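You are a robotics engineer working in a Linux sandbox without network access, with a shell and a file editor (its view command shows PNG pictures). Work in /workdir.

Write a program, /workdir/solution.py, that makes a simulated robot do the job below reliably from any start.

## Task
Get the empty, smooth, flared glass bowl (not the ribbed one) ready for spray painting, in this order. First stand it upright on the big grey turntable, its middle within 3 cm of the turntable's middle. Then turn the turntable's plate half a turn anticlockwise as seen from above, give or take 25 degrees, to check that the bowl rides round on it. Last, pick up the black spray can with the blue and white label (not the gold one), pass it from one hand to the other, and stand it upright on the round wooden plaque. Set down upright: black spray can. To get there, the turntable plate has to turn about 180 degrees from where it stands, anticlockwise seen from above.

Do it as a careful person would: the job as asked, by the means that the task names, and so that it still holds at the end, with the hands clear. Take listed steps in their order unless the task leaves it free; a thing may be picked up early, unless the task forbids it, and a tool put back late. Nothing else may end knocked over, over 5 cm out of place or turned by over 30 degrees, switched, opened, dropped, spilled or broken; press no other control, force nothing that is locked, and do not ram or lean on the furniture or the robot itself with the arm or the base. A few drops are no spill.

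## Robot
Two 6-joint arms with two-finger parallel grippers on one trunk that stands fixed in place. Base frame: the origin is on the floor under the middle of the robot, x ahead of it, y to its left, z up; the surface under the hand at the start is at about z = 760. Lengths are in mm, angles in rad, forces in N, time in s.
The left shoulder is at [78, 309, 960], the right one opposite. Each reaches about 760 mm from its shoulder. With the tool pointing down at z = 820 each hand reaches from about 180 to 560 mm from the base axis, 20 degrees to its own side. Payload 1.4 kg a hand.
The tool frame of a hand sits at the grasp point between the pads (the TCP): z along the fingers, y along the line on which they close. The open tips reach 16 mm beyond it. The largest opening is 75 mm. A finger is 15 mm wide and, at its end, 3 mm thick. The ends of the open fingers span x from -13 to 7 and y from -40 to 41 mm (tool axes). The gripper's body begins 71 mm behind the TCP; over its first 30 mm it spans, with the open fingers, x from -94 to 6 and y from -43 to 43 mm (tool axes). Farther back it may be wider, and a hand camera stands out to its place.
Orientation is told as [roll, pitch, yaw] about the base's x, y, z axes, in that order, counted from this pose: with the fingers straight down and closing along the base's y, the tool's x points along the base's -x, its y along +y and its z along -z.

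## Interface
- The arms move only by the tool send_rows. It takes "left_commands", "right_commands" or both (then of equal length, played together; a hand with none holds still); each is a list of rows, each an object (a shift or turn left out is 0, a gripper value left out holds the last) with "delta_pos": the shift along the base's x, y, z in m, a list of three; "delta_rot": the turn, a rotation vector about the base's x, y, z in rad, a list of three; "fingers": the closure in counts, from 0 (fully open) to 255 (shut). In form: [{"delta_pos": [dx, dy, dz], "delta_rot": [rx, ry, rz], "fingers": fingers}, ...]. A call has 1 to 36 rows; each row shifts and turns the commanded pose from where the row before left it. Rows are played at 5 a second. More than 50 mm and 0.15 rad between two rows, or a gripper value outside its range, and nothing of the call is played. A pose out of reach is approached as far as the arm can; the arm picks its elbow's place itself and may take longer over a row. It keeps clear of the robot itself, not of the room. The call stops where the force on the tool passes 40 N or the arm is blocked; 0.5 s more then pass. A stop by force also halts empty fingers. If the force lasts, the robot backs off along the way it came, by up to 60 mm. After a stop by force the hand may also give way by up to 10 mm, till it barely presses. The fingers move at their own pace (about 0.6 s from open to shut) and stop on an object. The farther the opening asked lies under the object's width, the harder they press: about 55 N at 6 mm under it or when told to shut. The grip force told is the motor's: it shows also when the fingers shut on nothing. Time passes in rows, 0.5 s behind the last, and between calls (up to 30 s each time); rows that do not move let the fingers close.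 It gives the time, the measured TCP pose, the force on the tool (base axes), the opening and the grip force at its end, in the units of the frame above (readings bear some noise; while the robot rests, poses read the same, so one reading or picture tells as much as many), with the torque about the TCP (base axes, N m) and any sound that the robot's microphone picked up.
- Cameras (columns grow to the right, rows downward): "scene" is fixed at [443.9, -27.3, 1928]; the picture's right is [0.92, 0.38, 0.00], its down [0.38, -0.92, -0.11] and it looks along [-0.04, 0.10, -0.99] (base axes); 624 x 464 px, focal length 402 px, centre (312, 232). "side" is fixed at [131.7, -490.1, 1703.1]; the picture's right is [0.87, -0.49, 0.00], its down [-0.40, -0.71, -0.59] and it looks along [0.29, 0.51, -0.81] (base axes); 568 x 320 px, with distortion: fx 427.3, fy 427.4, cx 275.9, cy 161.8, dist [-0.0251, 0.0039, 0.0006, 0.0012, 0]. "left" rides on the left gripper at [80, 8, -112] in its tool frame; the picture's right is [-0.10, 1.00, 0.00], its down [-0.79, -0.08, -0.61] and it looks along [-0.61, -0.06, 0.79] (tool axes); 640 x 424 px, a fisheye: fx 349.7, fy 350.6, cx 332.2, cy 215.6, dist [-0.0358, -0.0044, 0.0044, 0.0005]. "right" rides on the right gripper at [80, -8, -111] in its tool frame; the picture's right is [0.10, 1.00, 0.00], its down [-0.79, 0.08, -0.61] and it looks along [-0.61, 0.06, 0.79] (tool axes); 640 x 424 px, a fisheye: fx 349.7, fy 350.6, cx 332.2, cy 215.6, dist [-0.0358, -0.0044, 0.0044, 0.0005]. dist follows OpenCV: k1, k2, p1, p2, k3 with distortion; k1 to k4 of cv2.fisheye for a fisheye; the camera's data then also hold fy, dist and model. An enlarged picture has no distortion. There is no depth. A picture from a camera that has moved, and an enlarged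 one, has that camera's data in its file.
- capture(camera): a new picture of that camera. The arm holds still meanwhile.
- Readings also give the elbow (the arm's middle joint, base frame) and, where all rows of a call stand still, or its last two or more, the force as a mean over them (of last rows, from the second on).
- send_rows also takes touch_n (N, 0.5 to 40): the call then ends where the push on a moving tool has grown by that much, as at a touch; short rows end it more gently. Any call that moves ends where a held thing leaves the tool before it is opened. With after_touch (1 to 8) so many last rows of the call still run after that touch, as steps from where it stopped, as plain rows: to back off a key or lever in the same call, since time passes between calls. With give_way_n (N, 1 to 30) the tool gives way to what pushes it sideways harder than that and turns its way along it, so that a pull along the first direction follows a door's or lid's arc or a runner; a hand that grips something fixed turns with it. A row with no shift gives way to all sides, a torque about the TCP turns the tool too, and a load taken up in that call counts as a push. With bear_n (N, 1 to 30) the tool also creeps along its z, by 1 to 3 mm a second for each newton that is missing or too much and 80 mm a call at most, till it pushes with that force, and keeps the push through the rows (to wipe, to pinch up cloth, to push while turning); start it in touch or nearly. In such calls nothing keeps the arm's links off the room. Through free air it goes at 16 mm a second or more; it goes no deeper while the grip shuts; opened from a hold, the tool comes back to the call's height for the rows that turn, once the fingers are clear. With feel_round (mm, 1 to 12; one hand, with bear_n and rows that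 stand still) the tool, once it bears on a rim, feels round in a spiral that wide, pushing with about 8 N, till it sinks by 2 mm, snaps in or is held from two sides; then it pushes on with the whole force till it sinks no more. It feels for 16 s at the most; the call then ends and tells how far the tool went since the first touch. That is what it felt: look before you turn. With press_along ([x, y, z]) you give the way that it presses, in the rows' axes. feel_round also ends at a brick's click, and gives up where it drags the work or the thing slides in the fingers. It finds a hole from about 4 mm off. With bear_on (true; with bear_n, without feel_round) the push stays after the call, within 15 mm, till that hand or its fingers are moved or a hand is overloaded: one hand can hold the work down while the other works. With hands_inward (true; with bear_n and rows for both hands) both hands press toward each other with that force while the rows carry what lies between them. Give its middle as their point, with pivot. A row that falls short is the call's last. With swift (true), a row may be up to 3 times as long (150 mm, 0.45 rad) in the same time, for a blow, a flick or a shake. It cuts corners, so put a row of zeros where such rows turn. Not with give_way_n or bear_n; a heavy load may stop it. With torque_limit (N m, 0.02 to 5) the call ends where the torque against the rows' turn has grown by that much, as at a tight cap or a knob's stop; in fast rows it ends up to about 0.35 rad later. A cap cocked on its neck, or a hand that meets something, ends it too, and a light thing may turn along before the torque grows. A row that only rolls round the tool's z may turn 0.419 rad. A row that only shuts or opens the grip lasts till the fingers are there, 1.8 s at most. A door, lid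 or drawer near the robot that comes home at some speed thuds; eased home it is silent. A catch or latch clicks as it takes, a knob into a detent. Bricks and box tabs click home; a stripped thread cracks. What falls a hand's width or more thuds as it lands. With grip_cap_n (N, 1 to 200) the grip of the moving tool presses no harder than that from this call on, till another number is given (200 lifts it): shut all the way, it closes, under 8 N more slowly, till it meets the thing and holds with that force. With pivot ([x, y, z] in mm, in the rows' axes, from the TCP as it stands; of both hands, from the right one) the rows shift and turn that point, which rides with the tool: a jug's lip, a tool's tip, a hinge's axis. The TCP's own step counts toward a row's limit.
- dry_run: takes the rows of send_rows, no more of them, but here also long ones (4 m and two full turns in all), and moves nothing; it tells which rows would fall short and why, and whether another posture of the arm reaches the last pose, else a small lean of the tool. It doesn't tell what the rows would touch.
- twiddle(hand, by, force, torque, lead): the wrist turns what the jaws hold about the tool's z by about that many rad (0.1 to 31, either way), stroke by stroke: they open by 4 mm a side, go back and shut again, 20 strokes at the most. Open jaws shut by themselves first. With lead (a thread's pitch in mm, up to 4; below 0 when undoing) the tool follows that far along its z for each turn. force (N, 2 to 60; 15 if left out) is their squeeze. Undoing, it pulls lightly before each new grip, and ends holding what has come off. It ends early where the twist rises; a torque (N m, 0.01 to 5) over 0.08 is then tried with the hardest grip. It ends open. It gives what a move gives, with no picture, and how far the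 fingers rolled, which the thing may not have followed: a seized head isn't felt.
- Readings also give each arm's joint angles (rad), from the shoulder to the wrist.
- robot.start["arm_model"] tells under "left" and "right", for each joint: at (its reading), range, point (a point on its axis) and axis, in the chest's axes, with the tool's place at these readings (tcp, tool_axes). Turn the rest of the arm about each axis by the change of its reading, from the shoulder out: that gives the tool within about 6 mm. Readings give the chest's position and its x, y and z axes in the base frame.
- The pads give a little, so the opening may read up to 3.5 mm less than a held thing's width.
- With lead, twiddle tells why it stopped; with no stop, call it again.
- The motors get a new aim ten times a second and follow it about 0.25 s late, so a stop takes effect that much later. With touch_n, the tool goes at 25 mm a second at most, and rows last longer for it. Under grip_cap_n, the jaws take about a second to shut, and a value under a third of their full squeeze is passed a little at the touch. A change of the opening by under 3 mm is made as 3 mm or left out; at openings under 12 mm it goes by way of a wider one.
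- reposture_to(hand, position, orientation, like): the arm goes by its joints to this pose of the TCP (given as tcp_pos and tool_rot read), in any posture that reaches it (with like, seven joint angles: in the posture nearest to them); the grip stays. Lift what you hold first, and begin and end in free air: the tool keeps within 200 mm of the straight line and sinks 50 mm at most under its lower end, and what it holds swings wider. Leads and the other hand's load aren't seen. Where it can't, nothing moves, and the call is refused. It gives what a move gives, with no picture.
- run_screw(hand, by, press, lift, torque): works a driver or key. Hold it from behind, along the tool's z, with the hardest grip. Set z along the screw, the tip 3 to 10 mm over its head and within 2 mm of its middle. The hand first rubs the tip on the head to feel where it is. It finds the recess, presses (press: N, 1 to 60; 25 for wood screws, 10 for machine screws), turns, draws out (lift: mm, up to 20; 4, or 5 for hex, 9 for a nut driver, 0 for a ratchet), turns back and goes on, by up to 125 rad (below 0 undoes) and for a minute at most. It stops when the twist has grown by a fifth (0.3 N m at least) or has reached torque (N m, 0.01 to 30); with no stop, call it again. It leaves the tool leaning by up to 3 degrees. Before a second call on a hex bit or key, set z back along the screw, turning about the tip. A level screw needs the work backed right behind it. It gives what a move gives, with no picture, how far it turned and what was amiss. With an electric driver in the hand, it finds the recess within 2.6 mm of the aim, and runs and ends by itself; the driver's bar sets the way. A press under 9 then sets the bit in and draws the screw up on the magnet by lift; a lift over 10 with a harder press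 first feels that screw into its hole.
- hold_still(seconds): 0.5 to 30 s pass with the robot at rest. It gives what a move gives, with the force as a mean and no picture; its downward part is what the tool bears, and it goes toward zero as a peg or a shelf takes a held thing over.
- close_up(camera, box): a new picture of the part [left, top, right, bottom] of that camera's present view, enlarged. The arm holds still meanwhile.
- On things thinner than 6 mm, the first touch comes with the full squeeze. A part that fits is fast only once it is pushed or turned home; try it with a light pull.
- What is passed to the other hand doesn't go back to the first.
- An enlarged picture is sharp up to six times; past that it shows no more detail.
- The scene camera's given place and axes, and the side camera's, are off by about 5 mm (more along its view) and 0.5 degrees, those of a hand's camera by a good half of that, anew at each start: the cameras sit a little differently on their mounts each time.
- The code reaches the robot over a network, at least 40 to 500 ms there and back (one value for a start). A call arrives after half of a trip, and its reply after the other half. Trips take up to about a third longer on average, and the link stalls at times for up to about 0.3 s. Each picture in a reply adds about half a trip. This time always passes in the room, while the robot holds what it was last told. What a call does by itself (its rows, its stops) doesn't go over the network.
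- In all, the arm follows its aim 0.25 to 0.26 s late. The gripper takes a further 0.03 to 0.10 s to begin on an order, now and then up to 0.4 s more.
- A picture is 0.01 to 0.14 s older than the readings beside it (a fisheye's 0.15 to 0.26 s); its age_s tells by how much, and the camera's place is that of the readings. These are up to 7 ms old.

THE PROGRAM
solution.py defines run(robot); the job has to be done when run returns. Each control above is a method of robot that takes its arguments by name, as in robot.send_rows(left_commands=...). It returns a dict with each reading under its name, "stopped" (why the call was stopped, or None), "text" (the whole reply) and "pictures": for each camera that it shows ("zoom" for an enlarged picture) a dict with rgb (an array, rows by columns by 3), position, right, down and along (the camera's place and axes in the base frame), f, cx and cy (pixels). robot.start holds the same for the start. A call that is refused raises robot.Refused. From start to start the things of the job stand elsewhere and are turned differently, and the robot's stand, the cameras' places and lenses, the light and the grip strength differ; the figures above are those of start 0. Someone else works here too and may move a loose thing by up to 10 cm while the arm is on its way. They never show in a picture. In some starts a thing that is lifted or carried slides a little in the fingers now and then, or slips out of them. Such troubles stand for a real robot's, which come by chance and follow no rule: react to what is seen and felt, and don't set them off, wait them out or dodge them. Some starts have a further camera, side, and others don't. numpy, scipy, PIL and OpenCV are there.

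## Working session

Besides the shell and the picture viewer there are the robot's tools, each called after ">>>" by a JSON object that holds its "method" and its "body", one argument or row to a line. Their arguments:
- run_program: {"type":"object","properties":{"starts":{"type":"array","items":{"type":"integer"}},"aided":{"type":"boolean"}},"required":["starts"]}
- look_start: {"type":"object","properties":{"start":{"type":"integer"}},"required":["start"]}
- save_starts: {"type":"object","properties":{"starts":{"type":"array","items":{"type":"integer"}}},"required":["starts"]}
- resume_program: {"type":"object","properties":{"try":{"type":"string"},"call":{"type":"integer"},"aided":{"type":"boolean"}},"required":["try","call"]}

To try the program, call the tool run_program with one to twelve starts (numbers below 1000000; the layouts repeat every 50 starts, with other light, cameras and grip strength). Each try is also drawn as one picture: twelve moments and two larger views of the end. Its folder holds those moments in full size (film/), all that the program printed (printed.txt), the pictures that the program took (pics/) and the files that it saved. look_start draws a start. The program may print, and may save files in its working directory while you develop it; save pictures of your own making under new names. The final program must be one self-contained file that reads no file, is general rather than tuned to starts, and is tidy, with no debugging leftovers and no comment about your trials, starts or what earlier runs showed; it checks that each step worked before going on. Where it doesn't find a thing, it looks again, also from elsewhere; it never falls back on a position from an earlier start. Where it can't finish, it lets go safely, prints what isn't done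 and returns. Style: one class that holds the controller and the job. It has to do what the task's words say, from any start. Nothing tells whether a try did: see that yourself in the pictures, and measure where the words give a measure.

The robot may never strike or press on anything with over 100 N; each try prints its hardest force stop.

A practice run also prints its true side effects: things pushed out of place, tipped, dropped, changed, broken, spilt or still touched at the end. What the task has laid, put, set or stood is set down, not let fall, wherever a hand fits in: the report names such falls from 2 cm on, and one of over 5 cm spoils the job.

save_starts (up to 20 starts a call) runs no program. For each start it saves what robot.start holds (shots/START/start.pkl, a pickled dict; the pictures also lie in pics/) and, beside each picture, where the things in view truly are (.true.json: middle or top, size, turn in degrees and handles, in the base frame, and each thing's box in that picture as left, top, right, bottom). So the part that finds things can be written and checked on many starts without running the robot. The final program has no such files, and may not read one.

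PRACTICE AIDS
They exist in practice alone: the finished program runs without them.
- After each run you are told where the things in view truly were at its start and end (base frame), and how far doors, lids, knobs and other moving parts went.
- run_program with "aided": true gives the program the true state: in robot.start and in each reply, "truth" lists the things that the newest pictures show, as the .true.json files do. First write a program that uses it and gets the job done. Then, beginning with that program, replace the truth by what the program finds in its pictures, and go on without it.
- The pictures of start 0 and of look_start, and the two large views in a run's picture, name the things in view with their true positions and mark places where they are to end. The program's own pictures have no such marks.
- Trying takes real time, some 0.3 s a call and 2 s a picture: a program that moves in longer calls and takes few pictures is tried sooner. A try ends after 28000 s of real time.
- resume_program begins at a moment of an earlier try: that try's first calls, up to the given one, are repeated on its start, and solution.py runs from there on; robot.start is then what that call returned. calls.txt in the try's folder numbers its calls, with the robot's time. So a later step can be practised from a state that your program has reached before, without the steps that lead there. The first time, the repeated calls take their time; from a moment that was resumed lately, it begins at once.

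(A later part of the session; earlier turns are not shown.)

```bash
cd /workdir; cat dev/src/30_vision.py dev/src/40_scene.py dev/src/45_survey.py
```

```text
    # ------------------------------------------------------------------ pictures

    @staticmethod
    def picture(raw, camera=None):
        """A picture with its camera's pose (x to the right, y down, z along the view)."""
        if camera is None:
            camera = np.eye(4)
            camera[:3] = np.array([raw["right"], raw["down"], raw["along"], raw["position"]]).T
            camera[:3, :3] = Rotation.from_matrix(camera[:3, :3]).as_matrix()
        return {**raw, "camera": camera, "eye": camera[:3, 3]}

    @staticmethod
    def project(pic, points):
        x, y, z = np.moveaxis((points - pic["eye"]) @ pic["camera"][:3, :3], -1, 0)
        if pic.get("model") == "fisheye":
            r = np.hypot(x, y) + 1e-9
            angle = np.minimum(np.arctan2(r, z), 1.45)
            k = angle * np.polyval(np.r_[pic["dist"][::-1], 1], angle * angle) / r
        else:
            k = 1 / np.maximum(z, 1.0)
        return vec(pic["cx"] + pic["f"] * k * x, pic["cy"] + pic.get("fy", pic["f"]) * k * y)

    @staticmethod
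    def sample(image, pixels, outside=0.0):
        """An image's values at pixel places."""
        flat = (pixels - 0.5).astype(np.float32).reshape(-1, 2)
        padded = np.resize(flat, (len(flat) // 1024 + 1, 1024, 2))
        values = cv2.remap(image, padded, None, cv2.INTER_LINEAR, borderValue=(outside,) * 4)
        return values.reshape((-1,) + image.shape[2:])[:len(flat)].reshape(pixels.shape[:-1] + image.shape[2:])

    @staticmethod
    def edges(rgb, hidden=None):
        """Thin edges, weak and strong alike, as unit vectors of twice their direction."""
        r, g, b = np.moveaxis(cv2.GaussianBlur(rgb.astype(np.float32), (0, 0), 1.0), -1, 0)
        channels = np.dstack([22 * np.sqrt((r + g + b) / 3 + 8), 1.2 * (r - b), 1.2 * g - 0.6 * (r + b)])
        gx, gy = (cv2.Sobel(channels, cv2.CV_32F, i, 1 - i) / 8 for i in (1, 0))
        c, s = (gx * gx - gy * gy).sum(-1), 2 * (gx * gy).sum(-1)
        energy, angle = np.hypot(c, s) + 1e-6, np.arctan2(s, c) / 2
        v, u = np.indices(energy.shape, dtype=np.float32)
        ahead, behind = (cv2.remap(energy, u + k * np.cos(angle), v + k * np.sin(angle), cv2.INTER_LINEAR,
                                   borderMode=cv2.BORDER_REPLICATE) for k in (1, -1))
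        weight = ((energy >= ahead) & (energy > behind)) / (energy + max(1.0, 6 * np.percentile(energy, 40)))
        if hidden is not None:
            weight[hidden] = 0
        return np.dstack([weight * c, weight * s]).astype(np.float32)

    # An outline has a row for each point: its place, its tangent and a sideways offset in the view.

    @staticmethod
    def ring(radius, height, count, offset=0.0):
        turns = np.arange(count) * 2 * pi / count
        c, s = np.cos(turns), np.sin(turns)
        return vec(radius * c, radius * s, height, -s, c, 0, offset)

    @staticmethod
    def polyline(corners, spacing):
        parts = []
        for a, b in zip(np.array(corners, float), np.array(corners[1:], float)):
            count = int(norm(b - a) / spacing) + 1
            shares = (np.arange(count)[:, None] + 0.5) / count
            parts.append(np.c_[a + shares * (b - a), np.tile(np.r_[unit(b - a), 0], (count, 1))])
        return np.vstack(parts)

    def outline(self, name, T, eye):
        """The edges that a thing at the pose T shows to an eye."""
        eye = carry(inv(T), [eye])[0]

        def facing(ring, least=0.0):
            return ring[(unit(ring[:, :3] * [1, 1, 0]) * unit(eye - ring[:, :3])).sum(-1) > least]

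        if name == "plate":
            parts = [self.ring(PLATE_R - 0.5, 0, 110), facing(self.ring(PLATE_R + 1, -9, 110), 0.15)]
        elif name == "plaque":
            parts = [self.ring(PLAQUE_R - 8, 12, 50), facing(self.ring(PLAQUE_R, 3, 60), -0.45)]
        elif name in ("bowl", "ribbed"):
            size = (BOWL_R, BOWL_H) if name == "bowl" else (RIBBED_R, RIBBED_H)
            parts = [self.ring(*size, 100, offset) for offset in (-1.5, 1.5)]
        else:
            parts = [facing(self.ring(CAN_R, height, 50), 0.08) for height in (2, CAN_LABEL)]
            view = eye - CAN_SHOULDER * UP
            sine = min(CAN_R / norm(view), 0.99)
            ball = self.ring(CAN_R * np.sqrt(1 - sine ** 2), CAN_R * sine, 50)
            ball = self.moved(ball, tool(CAN_SHOULDER * UP, np.arctan2(view[1], view[0]), np.arccos(-unit(view)[2]), 0))
            parts.append(ball[(ball[:, 2] > CAN_SHOULDER) & (ball[:, 2] < CAN_SHOULDER + 26)])
            if norm(eye[:2]) > CAN_R + 2:
                for turn in np.arctan2(eye[1], eye[0]) + np.array([-1, 1]) * np.arccos(CAN_R / norm(eye[:2])):
                    side = CAN_R * vec(np.cos(turn), np.sin(turn), 0)
                    parts.append(self.polyline([side + 5 * UP, side + CAN_SHOULDER * UP], 5))
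            corners = np.array([(HEAD_X[i], HEAD_Y * j, 0) for i, j in ((0, -1), (1, -1), (1, 1), (0, 1), (0, -1))])
            for a, b in zip(corners, corners[1:]):
                seen = np.cross(b - a, UP) @ (eye - a) > 0
                for height, shown in ((CAN_H - 1, eye[2] > CAN_H or seen), (HEAD_FOOT, eye[2] < HEAD_FOOT or seen)):
                    if shown:
                        parts.append(self.polyline([a + height * UP, b + height * UP], 3))
        return self.moved(np.vstack(parts), T)

    @staticmethod
    def moved(outline, T):
        return np.c_[carry(T, outline[:, :3]), outline[:, 3:6] @ T[:3, :3].T, outline[:, 6]]

    def drawn(self, pic, outline, pivot, twists):
        """Pixels, normals and pixels per mm of an outline that is moved about a pivot by each twist."""
        T = pose(pivot + twists[:, :3], twists[:, 3:])
        points = carry(T, outline[:, :3] - pivot)
        pixels = self.project(pic, points)
        tangent = self.project(pic, carry(T, outline[:, :3] + outline[:, 3:6] - pivot)) - pixels
        normal = unit(tangent)[..., ::-1] * [1, -1]
        pixels += normal * (outline[:, 6] * pic["f"] / norm(points - pic["eye"], axis=-1))[..., None]
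        return pixels, normal, norm(tangent, axis=-1)

    def agreement(self, field, pixels, normal):
        """How well the edges at these pixels run across the normals, and how strong they are."""
        c, s = np.moveaxis(self.sample(field, pixels), -1, 0)
        nx, ny = np.moveaxis(normal, -1, 0)
        return c * (nx * nx - ny * ny) + 2 * s * nx * ny, np.hypot(c, s)

    def align(self, pic, outline, pivot, spread, seeds=1500):
        """Lays an outline on a picture's edges by a twist about a pivot, of this prior covariance.

        Returns the twist, its information matrix, and for each point whether it found an edge
        (nan where it is out of sight)."""
        root = np.linalg.cholesky(spread)
        spacing = np.median(norm(np.diff(outline[:, :3], axis=0), axis=1))
        weight = np.minimum(self.drawn(pic, outline, pivot, np.zeros((1, 6)))[2][0] * spacing / 12, 1)
        every = max(1, len(outline) // 130)
        z = self.rng.normal(size=(seeds, 6))
        pixels, normal, _ = self.drawn(pic, outline[::every], pivot, z @ root.T)
        broad = self.agreement(10 * cv2.GaussianBlur(pic["edges"], (0, 0), 4), pixels, normal)[0]
        z = np.vstack([z[np.argsort(0.25 * (z * z).sum(1) - every * broad @ weight[::every])[:6]], np.zeros(6)])
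        fine = 1.75 * cv2.GaussianBlur(pic["edges"], (0, 0), 0.7)
        for reach in (6, 5, 4, 4, 3, 3, 2.5, 2, 2, 1.5, 1.5, 1.2, 1.2):
            offsets, step = np.linspace(-2.5 * reach, 2.5 * reach, int(5 * reach) + 3, retstep=True)
            pixels, normal, _ = self.drawn(pic, outline, pivot, z @ root.T)
            across, strength = self.agreement(fine, pixels[:, :, None] + offsets[:, None] * normal[:, :, None],
                                              normal[:, :, None])
            response = 4 * np.maximum(across - 0.75 * strength, 0) * np.exp(-0.5 * (offsets / reach) ** 2) * step
            total = response.sum(-1)
            trust = total / (total + 0.3) * weight / reach ** 2
            slopes = np.stack([((self.drawn(pic, outline, pivot, z @ root.T + 0.01 * column)[0] - pixels)
                                * normal).sum(-1) / 0.01 for column in root.T], -1)
            information = np.einsum("mni,mn,mnj->mij", slopes, trust, slopes)
            pull = np.einsum("mni,mn->mi", slopes, trust * (response @ offsets) / (total + 1e-6)) - z
            z = z + np.linalg.solve(information + np.eye(6), pull[..., None])[..., 0]
        found = np.minimum(total / 0.9, 1)
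        best = np.argmax(found @ weight - 0.5 * (z * z).sum(1))
        shown = self.sample((~pic["hidden"]).astype(np.float32), pixels[best]) > 0.9
        return z[best] @ root.T, inv(root).T @ information[best] @ inv(root), np.where(shown, found[best], np.nan)

    @staticmethod
    def support(found):
        """The share of an outline's visible points that lie on edges; 0 when too few are visible."""
        shown = ~np.isnan(found)
        return float(found[shown].mean()) if shown.sum() >= max(12, 0.15 * len(found)) else 0.0

    # ------------------------------------------------------------------ the hand cameras

    def fit_mount(self, hand, raw):
        """Finds how a hand's camera sits on its mount from the open fingers in its picture."""
        pic = self.picture(raw, inv(self.reading(hand)) @ self.picture(raw)["camera"])
        pic["edges"], pic["hidden"] = self.edges(raw["rgb"]), np.zeros(raw["rgb"].shape[:2], bool)
        finger = np.array([(-33, 37.5, -24), (-15, 37.5, 1), (-2, 37.5, 15), (6, 40, 15), (6, 45, -10), (6, 61, -48)])
        outline = np.vstack([self.polyline(finger * [1, side, 1], 2.5) for side in (1, -1)])
        twist, _, found = self.align(pic, outline, pic["eye"], np.diag([2.0] * 3 + [0.004] * 3) ** 2, 300)
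        self.mount[hand] = nudge(pic["camera"], -twist * (self.support(found) > 0.4))

    def hand_picture(self, hand):
        """A new picture from a hand's camera, with the hand's own gripper masked."""
        self.pause(hand, 1)
        T = self.where(hand)
        pic = self.picture(self.robot.capture(camera=hand)["pictures"][hand], T @ self.mount[hand])
        g = self.gap(hand) / 2
        finger = np.array([(6, g, 16), (-6, g, 16), (6, g + 3, 16), (6, g + 10, -20), (6, g + 26, -50),
                           (6, g + 26, -70), (6, g, -70), (-50, g, -40), (-97, g, -55), (-97, g + 26, -60)])
        palm = list(itertools.product((8, -97), (-48, 0, 48), (-62, -90)))
        own = np.zeros(pic["rgb"].shape[:2], np.uint8)
        for part in (finger, finger * [1, -1, 1], palm):
            cv2.fillConvexPoly(own, cv2.convexHull(self.project(pic, carry(T, part)).astype(np.int32)), 1)
        grey = pic["rgb"].mean(-1)
        dark = (cv2.dilate(own, np.ones((13, 13))) > 0) & (grey < 1.6 * np.median(grey[own > 0]) + 25)
        lens = norm(np.moveaxis(np.indices(grey.shape), 0, -1) - [pic["cy"], pic["cx"]], axis=-1) > 340
        pic["hidden"] = (cv2.dilate((own | dark).astype(np.uint8), np.ones((7, 7))) > 0) | lens
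        pic["edges"] = self.edges(pic["rgb"], pic["hidden"])
        pic["tool"] = T
        return pic

    def sight(self, hand, focus=None, pic=None):
        """Corrects a hand's pose by the things that its camera shows, and most by the focus.

        Returns how well the focus, or else everything, was found where it is thought to be."""
        pic = pic or self.hand_picture(hand)
        T, read = pic["tool"], self.reading(hand)
        carried = [load[0] for load in self.held.values() if load]
        names = [name for name in WORK if name in self.things and (name == focus or name not in carried)]
        parts = {name: self.outline(name, self.things[name], pic["eye"]) for name in names}
        spread = self.error(hand, read, True)[1] + np.diag([3.0] * 3 + [0.008] * 3) ** 2
        twist, information, found = self.align(pic, np.vstack(list(parts.values())), T[:3, 3], 1.5 * spread)
        noise = inv(information + np.diag([0.02] * 3 + [5.0] * 3) ** 2)
        better = nudge(T, -twist)
        if focus:
            pic = self.picture(pic, better @ self.mount[hand])
            loose = inv(inv(noise) + inv(spread)) + np.diag([5.0] * 3 + [0.012] * 3) ** 2
            twist, information, found = self.align(pic, self.outline(focus, self.things[focus], pic["eye"]),
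                                                   better[:3, 3], loose, 300)
            noise = inv(information + inv(noise + np.diag([5.0] * 3 + [0.012] * 3) ** 2))
            better = nudge(better, -twist)
        change = between(T, better)
        support = self.support(found) * (change @ np.linalg.solve(spread + noise, change) < 30)
        if support > 0.3:
            noise += np.diag([0.7 if focus else 2.0] * 3 + [0.005] * 3) ** 2
            self.sightings[hand].append((self.joints(hand, read), between(read, better), noise))
        return support

    def sight_load(self, hand, pic=None):
        """Measures how the held thing sits in the hand. Returns how well it was found."""
        pic = pic or self.hand_picture(hand)
        T, (name, before) = pic["tool"], self.held[hand]
        seat = before
        for spread in ([5.0] * 3 + [0.09] * 3, [2.0] * 3 + [0.02] * 3):
            twist, _, found = self.align(pic, self.outline(name, T @ seat, pic["eye"]), T[:3, 3], np.diag(spread) ** 2)
            seat = inv(T) @ nudge(T, twist) @ seat
        support = self.support(found)
        if support > 0.3:
            self.held[hand] = (name, seat @ spin((name == "bowl") * wrap(heading_of(T @ before) - heading_of(T @ seat))))
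        return support

    def look_at(self, hand, places, unlike=None):
        """Takes a hand to a roomy pose from which its camera has a good view of these places."""
        joints = self.rng.uniform([-1.6, -0.5, 0.8, -0.5, -1.0, -1.7], [1.6, 1.1, 2.6, 1.4, 1.0, 1.7], (8000, 6))
        T = self.chain(hand, joints)[0]
        camera = T @ self.mount[hand]
        x, y, z = np.moveaxis(carry(inv(camera), places), -1, 0)
        shown = (z > 120) & (np.abs(x) < 0.7 * z) & (y < -0.08 * z) & (y > -0.5 * z)
        sights = unit(places - camera[:, None, :3, 3])
        worth = shown * np.clip(-sights[..., 2], 0, 0.75) * np.minimum(400 / norm(vec(x, y, z), axis=-1), 1.2)
        other = OTHER[hand]
        for middle, radius in zip(*self.balls(other, self.where(other), self.gap(other))):
            ahead = np.maximum(((places - middle) * sights).sum(-1, keepdims=True), 0)
            worth *= np.where(norm(places - ahead * sights - middle, axis=-1) > radius + 15, 1, 0.7)
        worth = worth.sum(-1)
        if unlike is not None:
            worth *= np.minimum(norm(joints - self.joints(hand, unlike), axis=1) / 1.2, 1)
        best = np.argsort(-worth)[:400]
        best = best[(self.room(hand, T[best]) > 50) & (worth[best] > 0)]
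        if not len(best):
            raise Setback(f"the {hand} hand finds no place to look from")
        self.travel(hand, T[best[0]], want=45)

    def calibrate(self, hand):
        """Lets a hand look over the table from two postures, to learn its joints' offsets."""
        marks = np.array([self.things[name][:3, 3] for name in WORK if name in self.things])
        for unlike in (False, True):
            self.look_at(hand, marks, self.where(hand) if unlike else None)
            self.sight(hand)
    # ------------------------------------------------------------------ the scene camera

    def scene_picture(self, raw=None):
        """A picture of the scene camera, whole or enlarged, with the robot masked."""
        pic = self.picture(raw or self.robot.capture(camera="scene")["pictures"]["scene"])
        robot = np.zeros(pic["rgb"].shape[:2], np.uint8)
        corners = self.slab + SLAB_HALF * np.array(list(itertools.product((-1, 1), repeat=3)))
        cv2.fillConvexPoly(robot, cv2.convexHull(self.project(pic, corners).astype(np.int32)), 1)
        balls = [(vec(0, 0, np.arange(880, 1500, 30)), np.full(21, 35))]
        balls += [self.balls(hand, self.where(hand), self.gap(hand)) for hand in SIDE]
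        for middles, radii in balls:
            sizes = (radii + 10) * pic["f"] / np.maximum((middles - pic["eye"]) @ pic["along"], 100)
            for (u, v), size in zip(self.project(pic, middles), sizes):
                cv2.circle(robot, (int(u), int(v)), int(size), 1, -1)
        pic["hidden"] = robot > 0
        pic["edges"] = self.edges(pic["rgb"], pic["hidden"])
        return pic

    def close_up(self, middle, radius):
        """An enlarged scene picture of a ball of space, or None where that is out of view."""
        whole = self.picture(self.robot.start["pictures"]["scene"])
        centre, size = self.project(whole, middle), whole["rgb"].shape[1::-1]
        half = max(radius * whole["f"] / ((middle - whole["eye"]) @ whole["along"]), 36)
        low, high = np.maximum(centre - half, 0), np.minimum(centre + half, size)
        if (high - low).min() < 20:
            return None
        box = [int(value) for value in (*low, *high)]
        return self.scene_picture(self.robot.close_up(camera="scene", box=box)["pictures"]["zoom"])

    def ring_places(self, pic, name):
        """The likeliest places of a round thing in a whole scene picture, the best first."""
        radius, height, foot = {"plate": (PLATE_R, PLATE_TOP, PLATE_TOP), "plaque": (PLAQUE_R - 1, TABLE + 4, TABLE),
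                                "bowl": (BOWL_R, TABLE + BOWL_H, TABLE),
                                "ribbed": (RIBBED_R, TABLE + RIBBED_H, TABLE)}[name]
        grid = vec(*np.meshgrid(np.arange(-20, 1100, 2.0), np.arange(-850, 850, 2.0)), height)
        pixels = self.project(pic, grid)
        rgb = self.sample(pic["rgb"], pixels)
        shown = self.sample((~pic["hidden"]).astype(np.float32), pixels) > 0.9
        field = self.edges(rgb, cv2.dilate((~shown).astype(np.uint8), np.ones((5, 5))) > 0)
        dx, dy = np.meshgrid(*[np.arange(-140, 141, 2.0)] * 2)
        r, turn = np.hypot(dx, dy), np.arctan2(dy, dx)

        def mean(image, kernel):
            return cv2.filter2D(image.astype(np.float32), -1, kernel.astype(np.float32), borderType=cv2.BORDER_CONSTANT)

        band = np.exp(-0.5 * ((r - radius) / 3) ** 2) / (pi * radius)
        score = mean(field[..., 0], band * np.cos(2 * turn)) + mean(field[..., 1], band * np.sin(2 * turn))
        score /= np.maximum(mean(shown, band / band.sum()), 0.6)
        inner = (r < 0.8 * radius) / (r < 0.8 * radius).sum()
        seen = np.maximum(mean(shown, inner), 0.2)
        colour = rgb.astype(np.float32)
        tint = (colour[..., 0] - colour[..., 2]) / (colour.mean(-1) + 10)
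        tint -= np.median(tint[shown & (grid[..., 0] > 450)])
        dark = colour.mean(-1) < 0.5 * np.median(colour.mean(-1)[shown & (grid[..., 0] > 450)])
        if name == "plaque":
            score *= np.clip(mean(tint * shown, inner) / seen / 0.1, 0, 1)
        elif name == "ribbed":
            score *= np.clip(0.5 + 5 * mean(dark * shown, inner) / seen, 0, 1)
        else:
            score *= np.clip(1 - 4 * mean((dark | (tint > 0.15)) * shown, inner) / seen, 0, 1)
        return [(value, pose([*grid[i, j, :2], foot])) for value, i, j in self.peaks(score, 21)]

    @staticmethod
    def peaks(score, width, count=3):
        places = np.argwhere((score == maximum_filter(score, width)) & (score > 0))
        return sorted(((float(score[tuple(place)]), *place) for place in places), reverse=True)[:count]

    def can_looks(self, pic, T):
        """How much a picture looks like the black can at each of the poses T: a black top on a light label."""
        if "black" not in pic:
            colour = cv2.GaussianBlur(pic["rgb"].astype(np.float32), (0, 0), 0.8)
            grey = colour.mean(-1) / np.percentile(colour.mean(-1)[~pic["hidden"]], 70)
            warm = (colour[..., 0] - colour[..., 2]) / (colour.mean(-1) + 20)
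            warm -= np.median(warm[(grey > 0.9) & ~pic["hidden"]])
            black = np.clip((0.68 - grey) / 0.15, 0, 1) * np.clip((0.3 - np.abs(warm)) / 0.1, 0, 1)
            pic["black"] = np.where(pic["hidden"], 0.4, black).astype(np.float32)
        view = unit(pic["eye"] - T[..., :3, 3] - CAN_SHOULDER * T[..., :3, 2])
        slant = (view * T[..., :3, 2]).sum(-1, keepdims=True)
        side = unit(np.cross(T[..., :3, 2], view))
        upward, front = np.cross(view, side), np.cross(side, T[..., :3, 2])
        turns = np.linspace(-1, 1, 7)[:, None]

        def blackness(height, radius, first, second, span):
            points = (T[..., :3, 3] + height * T[..., :3, 2])[..., None, :] + radius * (
                np.cos(span * turns) * first[..., None, :] + np.sin(span * turns) * side[..., None, :])
            return self.sample(pic["black"], self.project(pic, points + second[..., None, :]), 0.4).mean(-1)

        top = (blackness(CAN_SHOULDER + 4, 26, upward, 0 * view, 1.5) + blackness(CAN_H - 8, 11, upward, 0 * view, 2.7)
               + blackness(CAN_SHOULDER + 8, 28, front, 0 * view, 1.2)) / 3
        around = (blackness(CAN_SHOULDER, 44, side, 0 * view, 0) + blackness(CAN_SHOULDER, 44, -side, 0 * view, 0)
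                  + blackness(CAN_H, 42, upward, 0 * view, 1.5) + blackness(110, CAN_R, front, 0 * view, 1.0)
                  + blackness(30, CAN_R + 4 * np.abs(slant[..., None, :]), front, 0 * view, 1.0)) / 5
        return top - around

    def can_places(self, pic):
        """The likeliest places of the upright can in a whole scene picture, the best first."""
        grid = pose(vec(*np.meshgrid(np.arange(180, 950, 6.0), np.arange(-650, 650, 6.0)), TABLE))
        return [(value, grid[i, j]) for value, i, j in self.peaks(self.can_looks(pic, grid), 13)]


    def ground(self, place, name):
        """The height at which a thing stands at a place."""
        for under, radius, top in (("plate", PLATE_R, PLATE_TOP), ("plaque", PLAQUE_R - 6, PLAQUE_TOP)):
            if name in ("bowl", "can") and under in self.things and norm(place[:2] - self.things[under][:2, 3]) < radius:
                return top
        return PLATE_TOP if name == "plate" else TABLE

    def lettering(self, pic, T):
        """How much more the trigger's end of the can's head glitters with white print than the other end."""
        grey = pic["rgb"].mean(-1).astype(np.float32)
        ends = [self.sample(grey, self.project(pic, carry(T, vec(x + np.arange(-7, 8)[:, None], np.arange(-11, 12),
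                                                                 CAN_H).reshape(-1, 3)))) for x in (-18, 6)]
        first, second = (np.percentile(end, 90) - np.percentile(end, 30) for end in ends)
        return (first - second) / (first + second + 10)

    def fit(self, pic, name, T):
        """Fits a thing that stands near the pose T to a scene picture. Returns its support and pose."""
        def step(T, shift, turn, seeds):
            spread = np.diag([shift, shift, 0.01, 1e-4, 1e-4, turn]) ** 2
            twist, _, found = self.align(pic, self.outline(name, T, pic["eye"]), T[:3, 3], spread, seeds)
            return self.support(found), nudge(T, twist)

        if name != "can":
            return step(step(T, 8, 1e-4, 400)[1], 1.5, 1e-4, 30)
        fits = [step(T @ spin(turn), 6, 0.2, 500) for turn in np.arange(12) * pi / 6]
        support, T = max(fits, key=lambda fit: fit[0] + 0.15 * self.lettering(pic, fit[1]))
        support, T = step(T, 1.5, 0.05, 50)
        return support * np.clip(self.can_looks(pic, T) / 0.6, 0, 1), T

    def inspect(self, name, T):
        """Looks closely for a thing near the pose T. Returns its support and pose."""
        height, radius = {"plate": (0, 140), "plaque": (6, 80), "bowl": (75, 115), "can": (135, 85)}[name]
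        pic = self.close_up(T[:3, 3] + height * UP, radius)
        if pic is None:
            return 0.0, T
        support, T = self.fit(pic, name, T)
        rise = self.ground(T[:3, 3], name) - T[2, 3]
        return self.fit(pic, name, raised(T, rise)) if abs(rise) > 1 else (support, T)

    def locate(self, pic, name):
        """Finds a thing from a whole scene picture on. Returns its pose, or None."""
        best, found = 0.4, None
        for score, T in self.can_places(pic) if name == "can" else self.ring_places(pic, name):
            if best < min(score, 1) - 0.15 or found is None:
                support, T = self.fit(pic, name, T) if "tool" in pic else self.inspect(name, T)
                if support * min(score, 1) > best:
                    best, found = support * min(score, 1), T
        return found

    def locate_slab(self, pic):
        """Finds the front edge of the robot's stand as the scene camera sees it."""
        x, y, z = SLAB_MIDDLE + SLAB_HALF
        z -= 2 * SLAB_HALF[2] * (pic["eye"][0] > x)
        edge = self.polyline([(x, -y, z), (x, y, z)], 8)
        grey = pic["rgb"].mean(-1).astype(np.float32)
        shifts = np.arange(-30, 31.0)
        profile = self.sample(grey, self.project(pic, edge[:, None, :3] + shifts[:, None] * [1, 0, 0]), np.nan)
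        steps = np.nan_to_num(profile[:, 4:] - profile[:, :-4]).mean(0)
        if steps.max() > 10:
            self.slab = SLAB_MIDDLE + [shifts[2:-2][steps.argmax()], 0, 0]

    def tick_angle(self, pic):
        """The direction of the plate's red tick from its middle, or None where it doesn't show."""
        colour = pic["rgb"].astype(np.float32)
        red = (colour[..., 0] - colour[..., 1:].max(-1)) / (colour[..., 0] + 30)
        turns, radii = np.arange(-pi, pi, 0.005), np.arange(99, 112, 2.0)[:, None]
        ring = self.things["plate"][:3, 3] + vec(radii * np.cos(turns), radii * np.sin(turns), 0)
        redness = self.sample(red, self.project(pic, ring)).mean(0)
        redness -= (np.roll(redness, 12) + np.roll(redness, -12)) / 2
        return turns[redness.argmax()] if redness.max() > 0.06 else None
```

```bash
cd /workdir; cat dev/src/50_plan.py dev/src/60_job.py
```

```text
    # ------------------------------------------------------------------ choosing grasps

    @staticmethod
    def worry(room):
        """The cost of having only so much room."""
        return np.where(room > 2, 10 * np.exp(-np.maximum(room, 0) / 10), np.inf)

    def access(self, hand, name, T, lift=True, ignore=()):
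        """The cost of coming to grasp poses T with open fingers, or leaving them, and of lifting from there."""
        ignore = (name, *ignore)
        room = self.room(hand, T, OPENING[name], ignore=ignore)
        good = room > 0
        for step in (backed(T[good], STANDOFF[name]), raised(T[good], CARRY_HEIGHT[name] + 5))[:1 + lift]:
            room[good] = np.minimum(room[good], self.room(hand, step, OPENING[name], ignore=ignore))
        return self.worry(room)

    @staticmethod
    def bowl_grasps():
        """Pinches of the bowl's wall under its rim, with the camera to either side."""
        return tool((-79, 0, 81), 0, BOWL_LEAN, np.array([-pi / 2, pi / 2])) @ pose((8, 0, 0))

    @staticmethod
    def can_grasps():
        """Grasps of the can by the sides of its head or round its body, their costs, and which are by the head."""
        head = [(pitch, flip) for pitch in radians(np.arange(-80, 81, 10)) for flip in (0, pi)
                if pitch * np.cos(flip) > -1.05]
        body = [(height, radians(dip), flip) for height in (105, 125, 145)
                for dip, flip in ((0, 0), (10, 0), (0, pi), (20, pi))]
        grasps = [tool((0, 0, 219), 0, pitch, flip) @ pose((3, 0, 0)) for pitch, flip in head]
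        grasps += [tool((7, 0, height), 0, pi / 2 - dip, flip) for height, dip, flip in body]
        costs = [pitch ** 2 / 2 for pitch, _ in head] + [abs(height - 130) / 30 for height, _, _ in body]
        return np.array(grasps), np.array(costs), np.arange(len(grasps)) < len(head)

    def free_spots(self, name, spacing):
        """Poses on the bare table between the hands where a thing could stand clear of the others."""
        radius = BOWL_R if name == "bowl" else CAN_R + 25
        places = vec(*np.meshgrid(np.arange(230, 720, spacing), np.arange(-400, 401, spacing)), TABLE).reshape(-1, 3)
        room = self.clearance(places[:, None] + vec(0, 0, [5, 90, 180]), radius, ("table", name))
        colour = self.overview["rgb"].astype(np.float32)
        grey, warm = colour.mean(-1), (colour[..., 0] - colour[..., 2]) / (colour.mean(-1) + 20)
        usual = [np.median(self.sample(image, self.project(self.overview, places))) for image in (grey, warm)]
        odd = ((grey < 0.45 * usual[0]) | (np.abs(warm - usual[1]) > 0.2)).astype(np.float32)
        patch = np.vstack([self.ring(r, 0, 16)[:, :3] for r in (15, 35, 55)])
        share = self.sample(odd, self.project(self.overview, places[:, None] + patch), 1.0).mean(-1)
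        own = norm(places[:, :2] - self.things[name][:2, 3], axis=1) < 30
        return pose(places[(room > 15) & ((share < 0.07) | own)])

    def carry_way(self, hand, load, start, spot):
        """A level way for a load from the tool pose start to above a spot."""
        goal = raised(spot, CARRY_HEIGHT[load[0]]) @ inv(load[1])
        return self.level_route(hand, load, start, goal, gap=30, ignore=(load[0], "table"))

    def plan_move(self, name, spots, spot_costs=0.0, hands=tuple(SIDE)):
        """The best way to stand a thing on one of the spots with one hand: (cost, hand, grasp, pose at the end)."""
        if name == "bowl":
            kinds, costs, fixed = self.bowl_grasps(), np.zeros(2), np.zeros(2, bool)
        else:
            kinds, costs, fixed = self.can_grasps()
        here, options = self.things[name], []
        for hand in hands:
            grasps = spin(TURNS)[None] @ kinds[:, None]
            take = self.access(hand, name, here @ grasps) + costs[:, None]
            take[fixed, 1:] = np.inf
            leave = self.access(hand, name, spots[:, None, None] @ grasps, ignore=("plate", "plaque"))
            twist = np.abs(wrap(TURNS - heading_of(here) - TURNS[:, None]))
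            total = take[:, :, None] + leave[:, :, None] + 0.5 * twist + np.reshape(spot_costs, (-1, 1, 1, 1))
            for index in np.argsort(total, axis=None)[:12]:
                s, k, i, j = np.unravel_index(index, total.shape)
                options.append((total[s, k, i, j], hand, grasps[k, i], spots[s] @ spin(TURNS[j] - TURNS[i])))
        for cost, hand, grasp, end in sorted(options, key=lambda option: option[0]):
            start = raised(here, CARRY_HEIGHT[name]) @ grasp
            if cost < np.inf and self.carry_way(hand, (name, inv(grasp)), start, end) is not None:
                return cost, hand, grasp, end
        return np.inf, None, None, None

    def can_spot(self):
        """The pose nearest to the plaque's middle where the can has room to stand."""
        shifts = vec(*np.meshgrid(*[np.arange(-36, 37, 2.0)] * 2), 0).reshape(-1, 3)
        places = self.things["plaque"][:3, 3] + shifts + (PLAQUE_TOP - TABLE) * UP
        room = self.clearance(places[:, None] + vec(0, 0, [33, 60, 90, 150]), CAN_R, ("table", "plaque", "can"))
        return pose(places[np.argmin(norm(shifts, axis=1) + 4 * np.maximum(6 - room, 0))])

    def plan_pass(self):
        """The best way to pass the can: (giver, its grasp, the can's pose at the meeting, the taker's grasp)."""
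        kinds, costs, by_head = self.can_grasps()
        turns = [range(1 if head else len(TURNS)) for head in by_head]
        kind, turn = np.array([(k, t) for k in range(len(kinds)) for t in turns[k]]).T
        every = spin(TURNS)[None] @ kinds[:, None]
        grasps, here, goal = every[kind, turn], self.things["can"], self.can_spot()
        spots = raised(self.free_spots("can", 60), CARRY_HEIGHT["can"])
        meetings = (spots[:, None] @ spin(TURNS)).reshape(-1, 4, 4)
        detour = (cdist(meetings[:, :2, 3], [here[:2, 3], goal[:2, 3]]).sum(1) / 400
                  + 0.3 * np.abs(wrap(heading_of(meetings) - heading_of(here))))
        meet = {hand: self.access(hand, "can", spots[:, None, None] @ every, False, ("arm",))
                [:, kind, (np.arange(len(TURNS))[:, None] + turn) % len(TURNS)].reshape(len(meetings), -1)
                + costs[kind] for hand in SIDE}
        options = []
        for giver, taker in OTHER.items():
            give = meet[giver] + self.access(giver, "can", here @ grasps) + 1.5 * ~by_head[kind] + detour[:, None]
            get = meet[taker] + self.access(taker, "can", goal @ every, ignore=("plaque",)).min(1)[kind]
            odds = give + get.min(1, keepdims=True) - self.rng.gumbel(size=give.shape)
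            m, a = np.unravel_index(np.argsort(odds, axis=None)[:800].repeat(3), give.shape)
            odds = np.where(by_head[kind[a], None] & by_head[kind], np.inf, get[m])
            b = (odds - self.rng.gumbel(size=odds.shape)).argmin(1)
            room = self.between_hands(giver, meetings[m] @ grasps[a], meetings[m] @ grasps[b])
            total = give[m, a] + get[m, b] + self.worry(room - 4) + 50 * (giver == self.receiver)
            options += [(total[i], giver, grasps[a[i]], meetings[m[i]], grasps[b[i]]) for i in np.argsort(total)[:8]]
        for cost, giver, grasp, meeting, taking in sorted(options, key=lambda option: option[0]):
            start, spot = raised(here, CARRY_HEIGHT["can"]) @ grasp, raised(meeting, -CARRY_HEIGHT["can"])
            if cost < np.inf and self.carry_way(giver, ("can", inv(grasp)), start, spot) is not None:
                self.plan_cost = cost
                return giver, grasp, meeting, taking
        raise Setback("there is no way to pass the can")

    def between_hands(self, giver, giving, taking):
        """The room between the arms at pairs of grasps, while one comes to the can and the other then leaves it."""
        depths = np.array([0, STANDOFF["can"]])
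        first, sizes = self.balls(giver, backed(giving[:, None], depths))
        second, radii = self.balls(OTHER[giver], backed(taking[:, None], depths))
        reach = np.tile(sizes, 2)[:, None] + np.tile(radii, 2)
        return np.array([(cdist(np.vstack(a), np.vstack(b)) - reach).min() for a, b in zip(first, second)])

    def plan_stroke(self, angle):
        """The best stroke of shut fingertips on the plate's rim toward a turn by this angle: (hand, tool poses)."""
        step = radians(5)
        turns = np.sign(angle) * step * np.arange(72)
        count = min(int(abs(angle) / step) + 1, 19)
        ways = np.array([tool((-104, 0, 0), slant, tilt, roll) @ pose((0, 0, -16))
                         for slant in (-0.6, -0.3, 0, 0.3, 0.6) for tilt in radians([20, 30, 40, 50])
                         for roll in (-pi / 2, pi / 2, pi)])
        T = self.things["plate"] @ spin(turns)[None] @ ways[:, None]
        best = (np.inf,)
        for hand in SIDE:
            room = np.minimum(self.room(hand, T, 0, ignore=("plate",)), self.room(hand, raised(T, 35), 0))
            cost = self.worry(room - 5) + 0.3 * np.abs(np.arccos(-T[..., 2, 2]) - 0.6)
            worst = cost
            for length in range(1, count + 1):
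                worst = np.maximum(worst, np.roll(cost, -length, axis=1))
                total = worst + 4 * count / length
                if total.min() < best[0]:
                    way, first = np.unravel_index(total.argmin(), total.shape)
                    best = (total.min(), hand, ways[way], turns[first], min(length * step, abs(angle)))
        if best[0] == np.inf:
            raise Setback("neither hand can reach the plate's rim")
        self.plan_cost = best[0]
        _, hand, way, first, length = best
        turns = first + np.sign(angle) * np.linspace(0, length, int(length / 0.05) + 3)
        return hand, self.things["plate"] @ spin(turns) @ way

    # ------------------------------------------------------------------ handling things

    def take(self, hand, name, grasp):
        """Brings a hand to a grasp, guided by its camera, and shuts it."""
        goal = self.things[name] @ grasp
        self.set_gap(hand, OPENING[name])
        self.travel(hand, backed(goal, STANDOFF[name]))
        self.engaged[hand] = name
        for share in (1, 0.6, 0):
            stop = backed(goal, share * STANDOFF[name])
            self.settle(hand, stop, 8, tries=1)
            if self.sight(hand, name) < 0.4:
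                raise Setback(f"the {name} is not where it was seen")
            self.settle(hand, stop, 4 if share == 1 else 2.5)
        self.set_gap(hand, 0)
        width = 4 if name == "bowl" else 2 * (CAN_R if grasp[2, 3] < CAN_SHOULDER else HEAD_Y)
        if not max(width - 6, 0.8) < self.gap(hand) < width + 6:
            raise Setback(f"the fingers did not close well on the {name}")
        self.held[hand] = (name, inv(self.where(hand)) @ self.things[name])

    def load_pose(self, hand):
        return self.where(hand) @ self.held[hand][1]

    def level(self, hand, place, within=4):
        """Measures how the load sits, and brings it upright to a place."""
        self.sight_load(hand)
        upright = pose(place) @ spin(heading_of(self.load_pose(hand)))
        self.settle(hand, upright @ inv(self.held[hand][1]), within)

    def lift(self, hand):
        name = self.held[hand][0]
        above = raised(self.where(hand), CARRY_HEIGHT[name])
        self.bear(hand, WEIGHT[name])
        self.settle(hand, above, 6, speed=6)
        self.level(hand, self.things[name][:3, 3] + CARRY_HEIGHT[name] * UP)

    def bring(self, hand, spot):
        """Carries the load, low and upright, to above a spot."""
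        self.follow(hand, self.carry_way(hand, self.held[hand], self.where(hand), spot), 15)

    def set_down(self, hand, place):
        """Stands the load, which is above a place, on it and lets go."""
        self.level(hand, place + 12 * UP, 3)
        self.glide(hand, raised(self.where(hand), place[2] - self.load_pose(hand)[2, 3]), 3)
        self.let_go(hand)

    def let_go(self, hand):
        """Hands the load's weight over to what is under it, and draws the hand back."""
        self.bear(hand, -0.5)
        self.things[self.held[hand][0]] = self.load_pose(hand)
        self.back_off(hand)

    def back_off(self, hand):
        """Opens a hand that is at a thing and draws it back."""
        name = self.engaged[hand]
        if name and name != "plate":
            self.set_gap(hand, OPENING[name])
        self.engaged[hand] = self.held[hand] = None
        if name:
            self.bear(hand, 0)
            here = self.where(hand)
            self.glide(hand, raised(here, 35) if name == "plate" else backed(here, STANDOFF[name]), 9)

    def deliver(self, hand, under):
        """Stands the load on the plate or the plaque, making sure that this is where it was seen."""
        name = self.held[hand][0]
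        for _ in range(4):
            seat = self.held[hand][1]
            spots = (self.things[under] if under == "plate" else self.can_spot()) @ spin(TURNS)
            costs = self.access(hand, name, spots @ inv(seat), ignore=(under,))
            spot = spots[np.argmin(costs + 0.5 * np.abs(wrap(TURNS - heading_of(self.load_pose(hand)))))]
            if costs.min() == np.inf:
                break
            self.bring(hand, spot)
            before = self.things[under]
            if self.sight(hand, under) > 0.45 or norm(self.find(under)[:2, 3] - before[:2, 3]) < 8:
                return self.set_down(hand, spot[:3, 3])
        raise Setback(f"the {hand} hand cannot bring the {name} to the {under}")

    def free_hand(self, hand):
        """After a setback: stands what a hand still holds on the table, and draws the hand back."""
        if self.held[hand] and (self.gap(hand) < 1 or self.held[OTHER[hand]] and hand != self.giver):
            self.held[hand] = None
        if self.held[hand]:
            name, now = self.held[hand][0], self.load_pose(hand)
            spots = self.free_spots(name, 20) @ spin(heading_of(now))
            costs = self.access(hand, name, spots @ inv(self.held[hand][1]))
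            spot = spots[np.argmin(costs + norm(spots[:, :2, 3] - now[:2, 3], axis=1) / 30)]
            self.bear(hand, WEIGHT[name])
            self.level(hand, now[:3, 3])
            self.bring(hand, spot)
            self.set_down(hand, spot[:3, 3])
        self.back_off(hand)

    # ------------------------------------------------------------------ the job

    def find(self, name, pic=None):
        """Finds a thing with the scene camera, or else with the camera of a free hand."""
        T = self.locate(pic or self.scene_picture(), name)
        around = [self.things[name][:3, 3]] if name in self.things else []
        for place, hand in itertools.product(around + [(450, 150, TABLE), (450, -250, TABLE)], SIDE):
            if T is None and not self.engaged[hand]:
                self.look_at(hand, np.array(place) + [(0, 0, 0), (80, 0, 0), (-80, 0, 0), (0, 80, 0), (0, -80, 0)])
                T = self.locate(self.hand_picture(hand), name)
                self.park(hand)
        if T is None:
            raise Setback(f"the {name} is nowhere to be seen")
        self.things[name] = T
        return T

    def survey(self):
        """Finds the job's things and the plate's turn, with the arms out of the way."""
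        for hand in SIDE:
            self.park(hand)
        self.overview = self.scene_picture()
        if not self.things:
            self.locate_slab(self.overview)
            self.things.update(("ribbed", T) for score, T in self.ring_places(self.overview, "ribbed")[:1] if score > 0.68)
        for name in WORK:
            self.find(name, self.overview)
        tick = self.tick_angle(self.close_up(self.things["plate"][:3, 3], 130))
        if tick is None:
            raise Setback("the plate's tick does not show")
        if self.first_tick is None:
            self.first_tick = tick
        self.turned = wrap(tick - self.first_tick - 2) + 2

    def place_bowl(self):
        """Stands the bowl on the plate, or first where a hand that reaches the plate can take it."""
        plate = self.things["plate"]
        cost, hand, grasp, spot = self.plan_move("bowl", plate[None])
        direct = cost < 3
        if not direct:
            spots, grasps = self.free_spots("bowl", 30), spin(TURNS)[:, None] @ self.bowl_grasps()
            onward = np.min([self.access(h, "bowl", spots[:, None, None] @ grasps).min((1, 2))
                             + self.access(h, "bowl", plate @ grasps, ignore=("plate",)).min() for h in SIDE], 0)
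            away = norm(spots[:, :2, 3] - self.things["bowl"][:2, 3], axis=1)
            staged = self.plan_move("bowl", spots, onward + norm(spots[:, :2, 3] - plate[:2, 3], axis=1) / 150
                                    + 10 * (away < 50))
            direct = cost <= staged[0]
            if not direct:
                cost, hand, grasp, spot = staged
        if hand is None:
            raise Setback("neither hand can move the bowl")
        self.take(hand, "bowl", grasp)
        self.lift(hand)
        if direct:
            self.deliver(hand, "plate")
        else:
            self.bring(hand, spot)
            self.sight(hand)
            self.set_down(hand, spot[:3, 3])

    def turn_plate(self):
        """Gives the plate one stroke with shut fingertips near its rim."""
        hand, way = self.plan_stroke(pi - self.turned)
        self.set_gap(hand, 0)
        self.travel(hand, raised(way[0], 35))
        self.engaged[hand] = "plate"
        if self.sight(hand, "plate") < 0.4:
            raise Setback("the plate is not where it was seen")
        self.settle(hand, raised(way[0], 10), 3)
        self.glide(hand, way[0], 4)
        self.bear(hand, -PRESS)
        self.follow(hand, way, 8)
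        self.back_off(hand)

    def move_can(self):
        """Takes the can, passes it to the other hand unless that is done, and stands it on the plaque."""
        if self.receiver:
            _, hand, grasp, _ = self.plan_move("can", self.can_spot()[None], hands=[self.receiver])
            if hand:
                self.take(hand, "can", grasp)
                self.lift(hand)
                return self.deliver(hand, "plaque")
        self.giver, grasp, meeting, taking = self.plan_pass()
        giver, taker = self.giver, OTHER[self.giver]
        self.take(giver, "can", grasp)
        self.lift(giver)
        self.bring(giver, raised(meeting, -CARRY_HEIGHT["can"]))
        self.level(giver, meeting[:3, 3])
        self.things["can"] = self.load_pose(giver)
        self.take(taker, "can", taking)
        self.bear(giver, WEIGHT["can"] / 2)
        self.bear(taker, WEIGHT["can"])
        self.bear(giver, 0)
        self.receiver = taker
        self.back_off(giver)
        self.park(giver)
        self.level(taker, meeting[:3, 3])
        self.deliver(taker, "plaque")

    def steps_left(self):
        """What is still to do, in order, as (description, step)."""
        def off(name, T):
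            return norm(self.things[name][:2, 3] - T[:2, 3])

        seen = self.first_tick is not None
        steps = [("the bowl is not on the turntable's middle", self.place_bowl,
                  seen and off("bowl", self.things["plate"]) < 21),
                 ("the plate has not made its half turn", self.turn_plate, abs(self.turned - pi) < radians(11)),
                 ("the can is not passed over and stood on the plaque", self.move_can,
                  self.receiver and off("can", self.can_spot()) < 19 and lean(self.things["can"]) < 0.2)]
        return [(text, step) for text, step, done in steps if not done]

    def run(self):
        for hand in SIDE:
            self.fit_mount(hand, self.robot.start["pictures"][hand])
            self.rise(hand)
        for _ in range(self.rounds):
            try:
                for hand in sorted(SIDE, key=lambda hand: hand == self.giver):
                    self.free_hand(hand)
                self.survey()
                for hand in SIDE:
                    if not self.sightings[hand]:
                        self.calibrate(hand)
                        self.park(hand)
                steps = self.steps_left()
                if not steps:
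                    print("Done.")
                    return
                steps[0][1]()
            except Setback as setback:
                print(f"Setback: {setback}.")
        print("Not done:", "; ".join(text for text, _ in self.steps_left()))


def run(robot):
    Job(robot).run()
```

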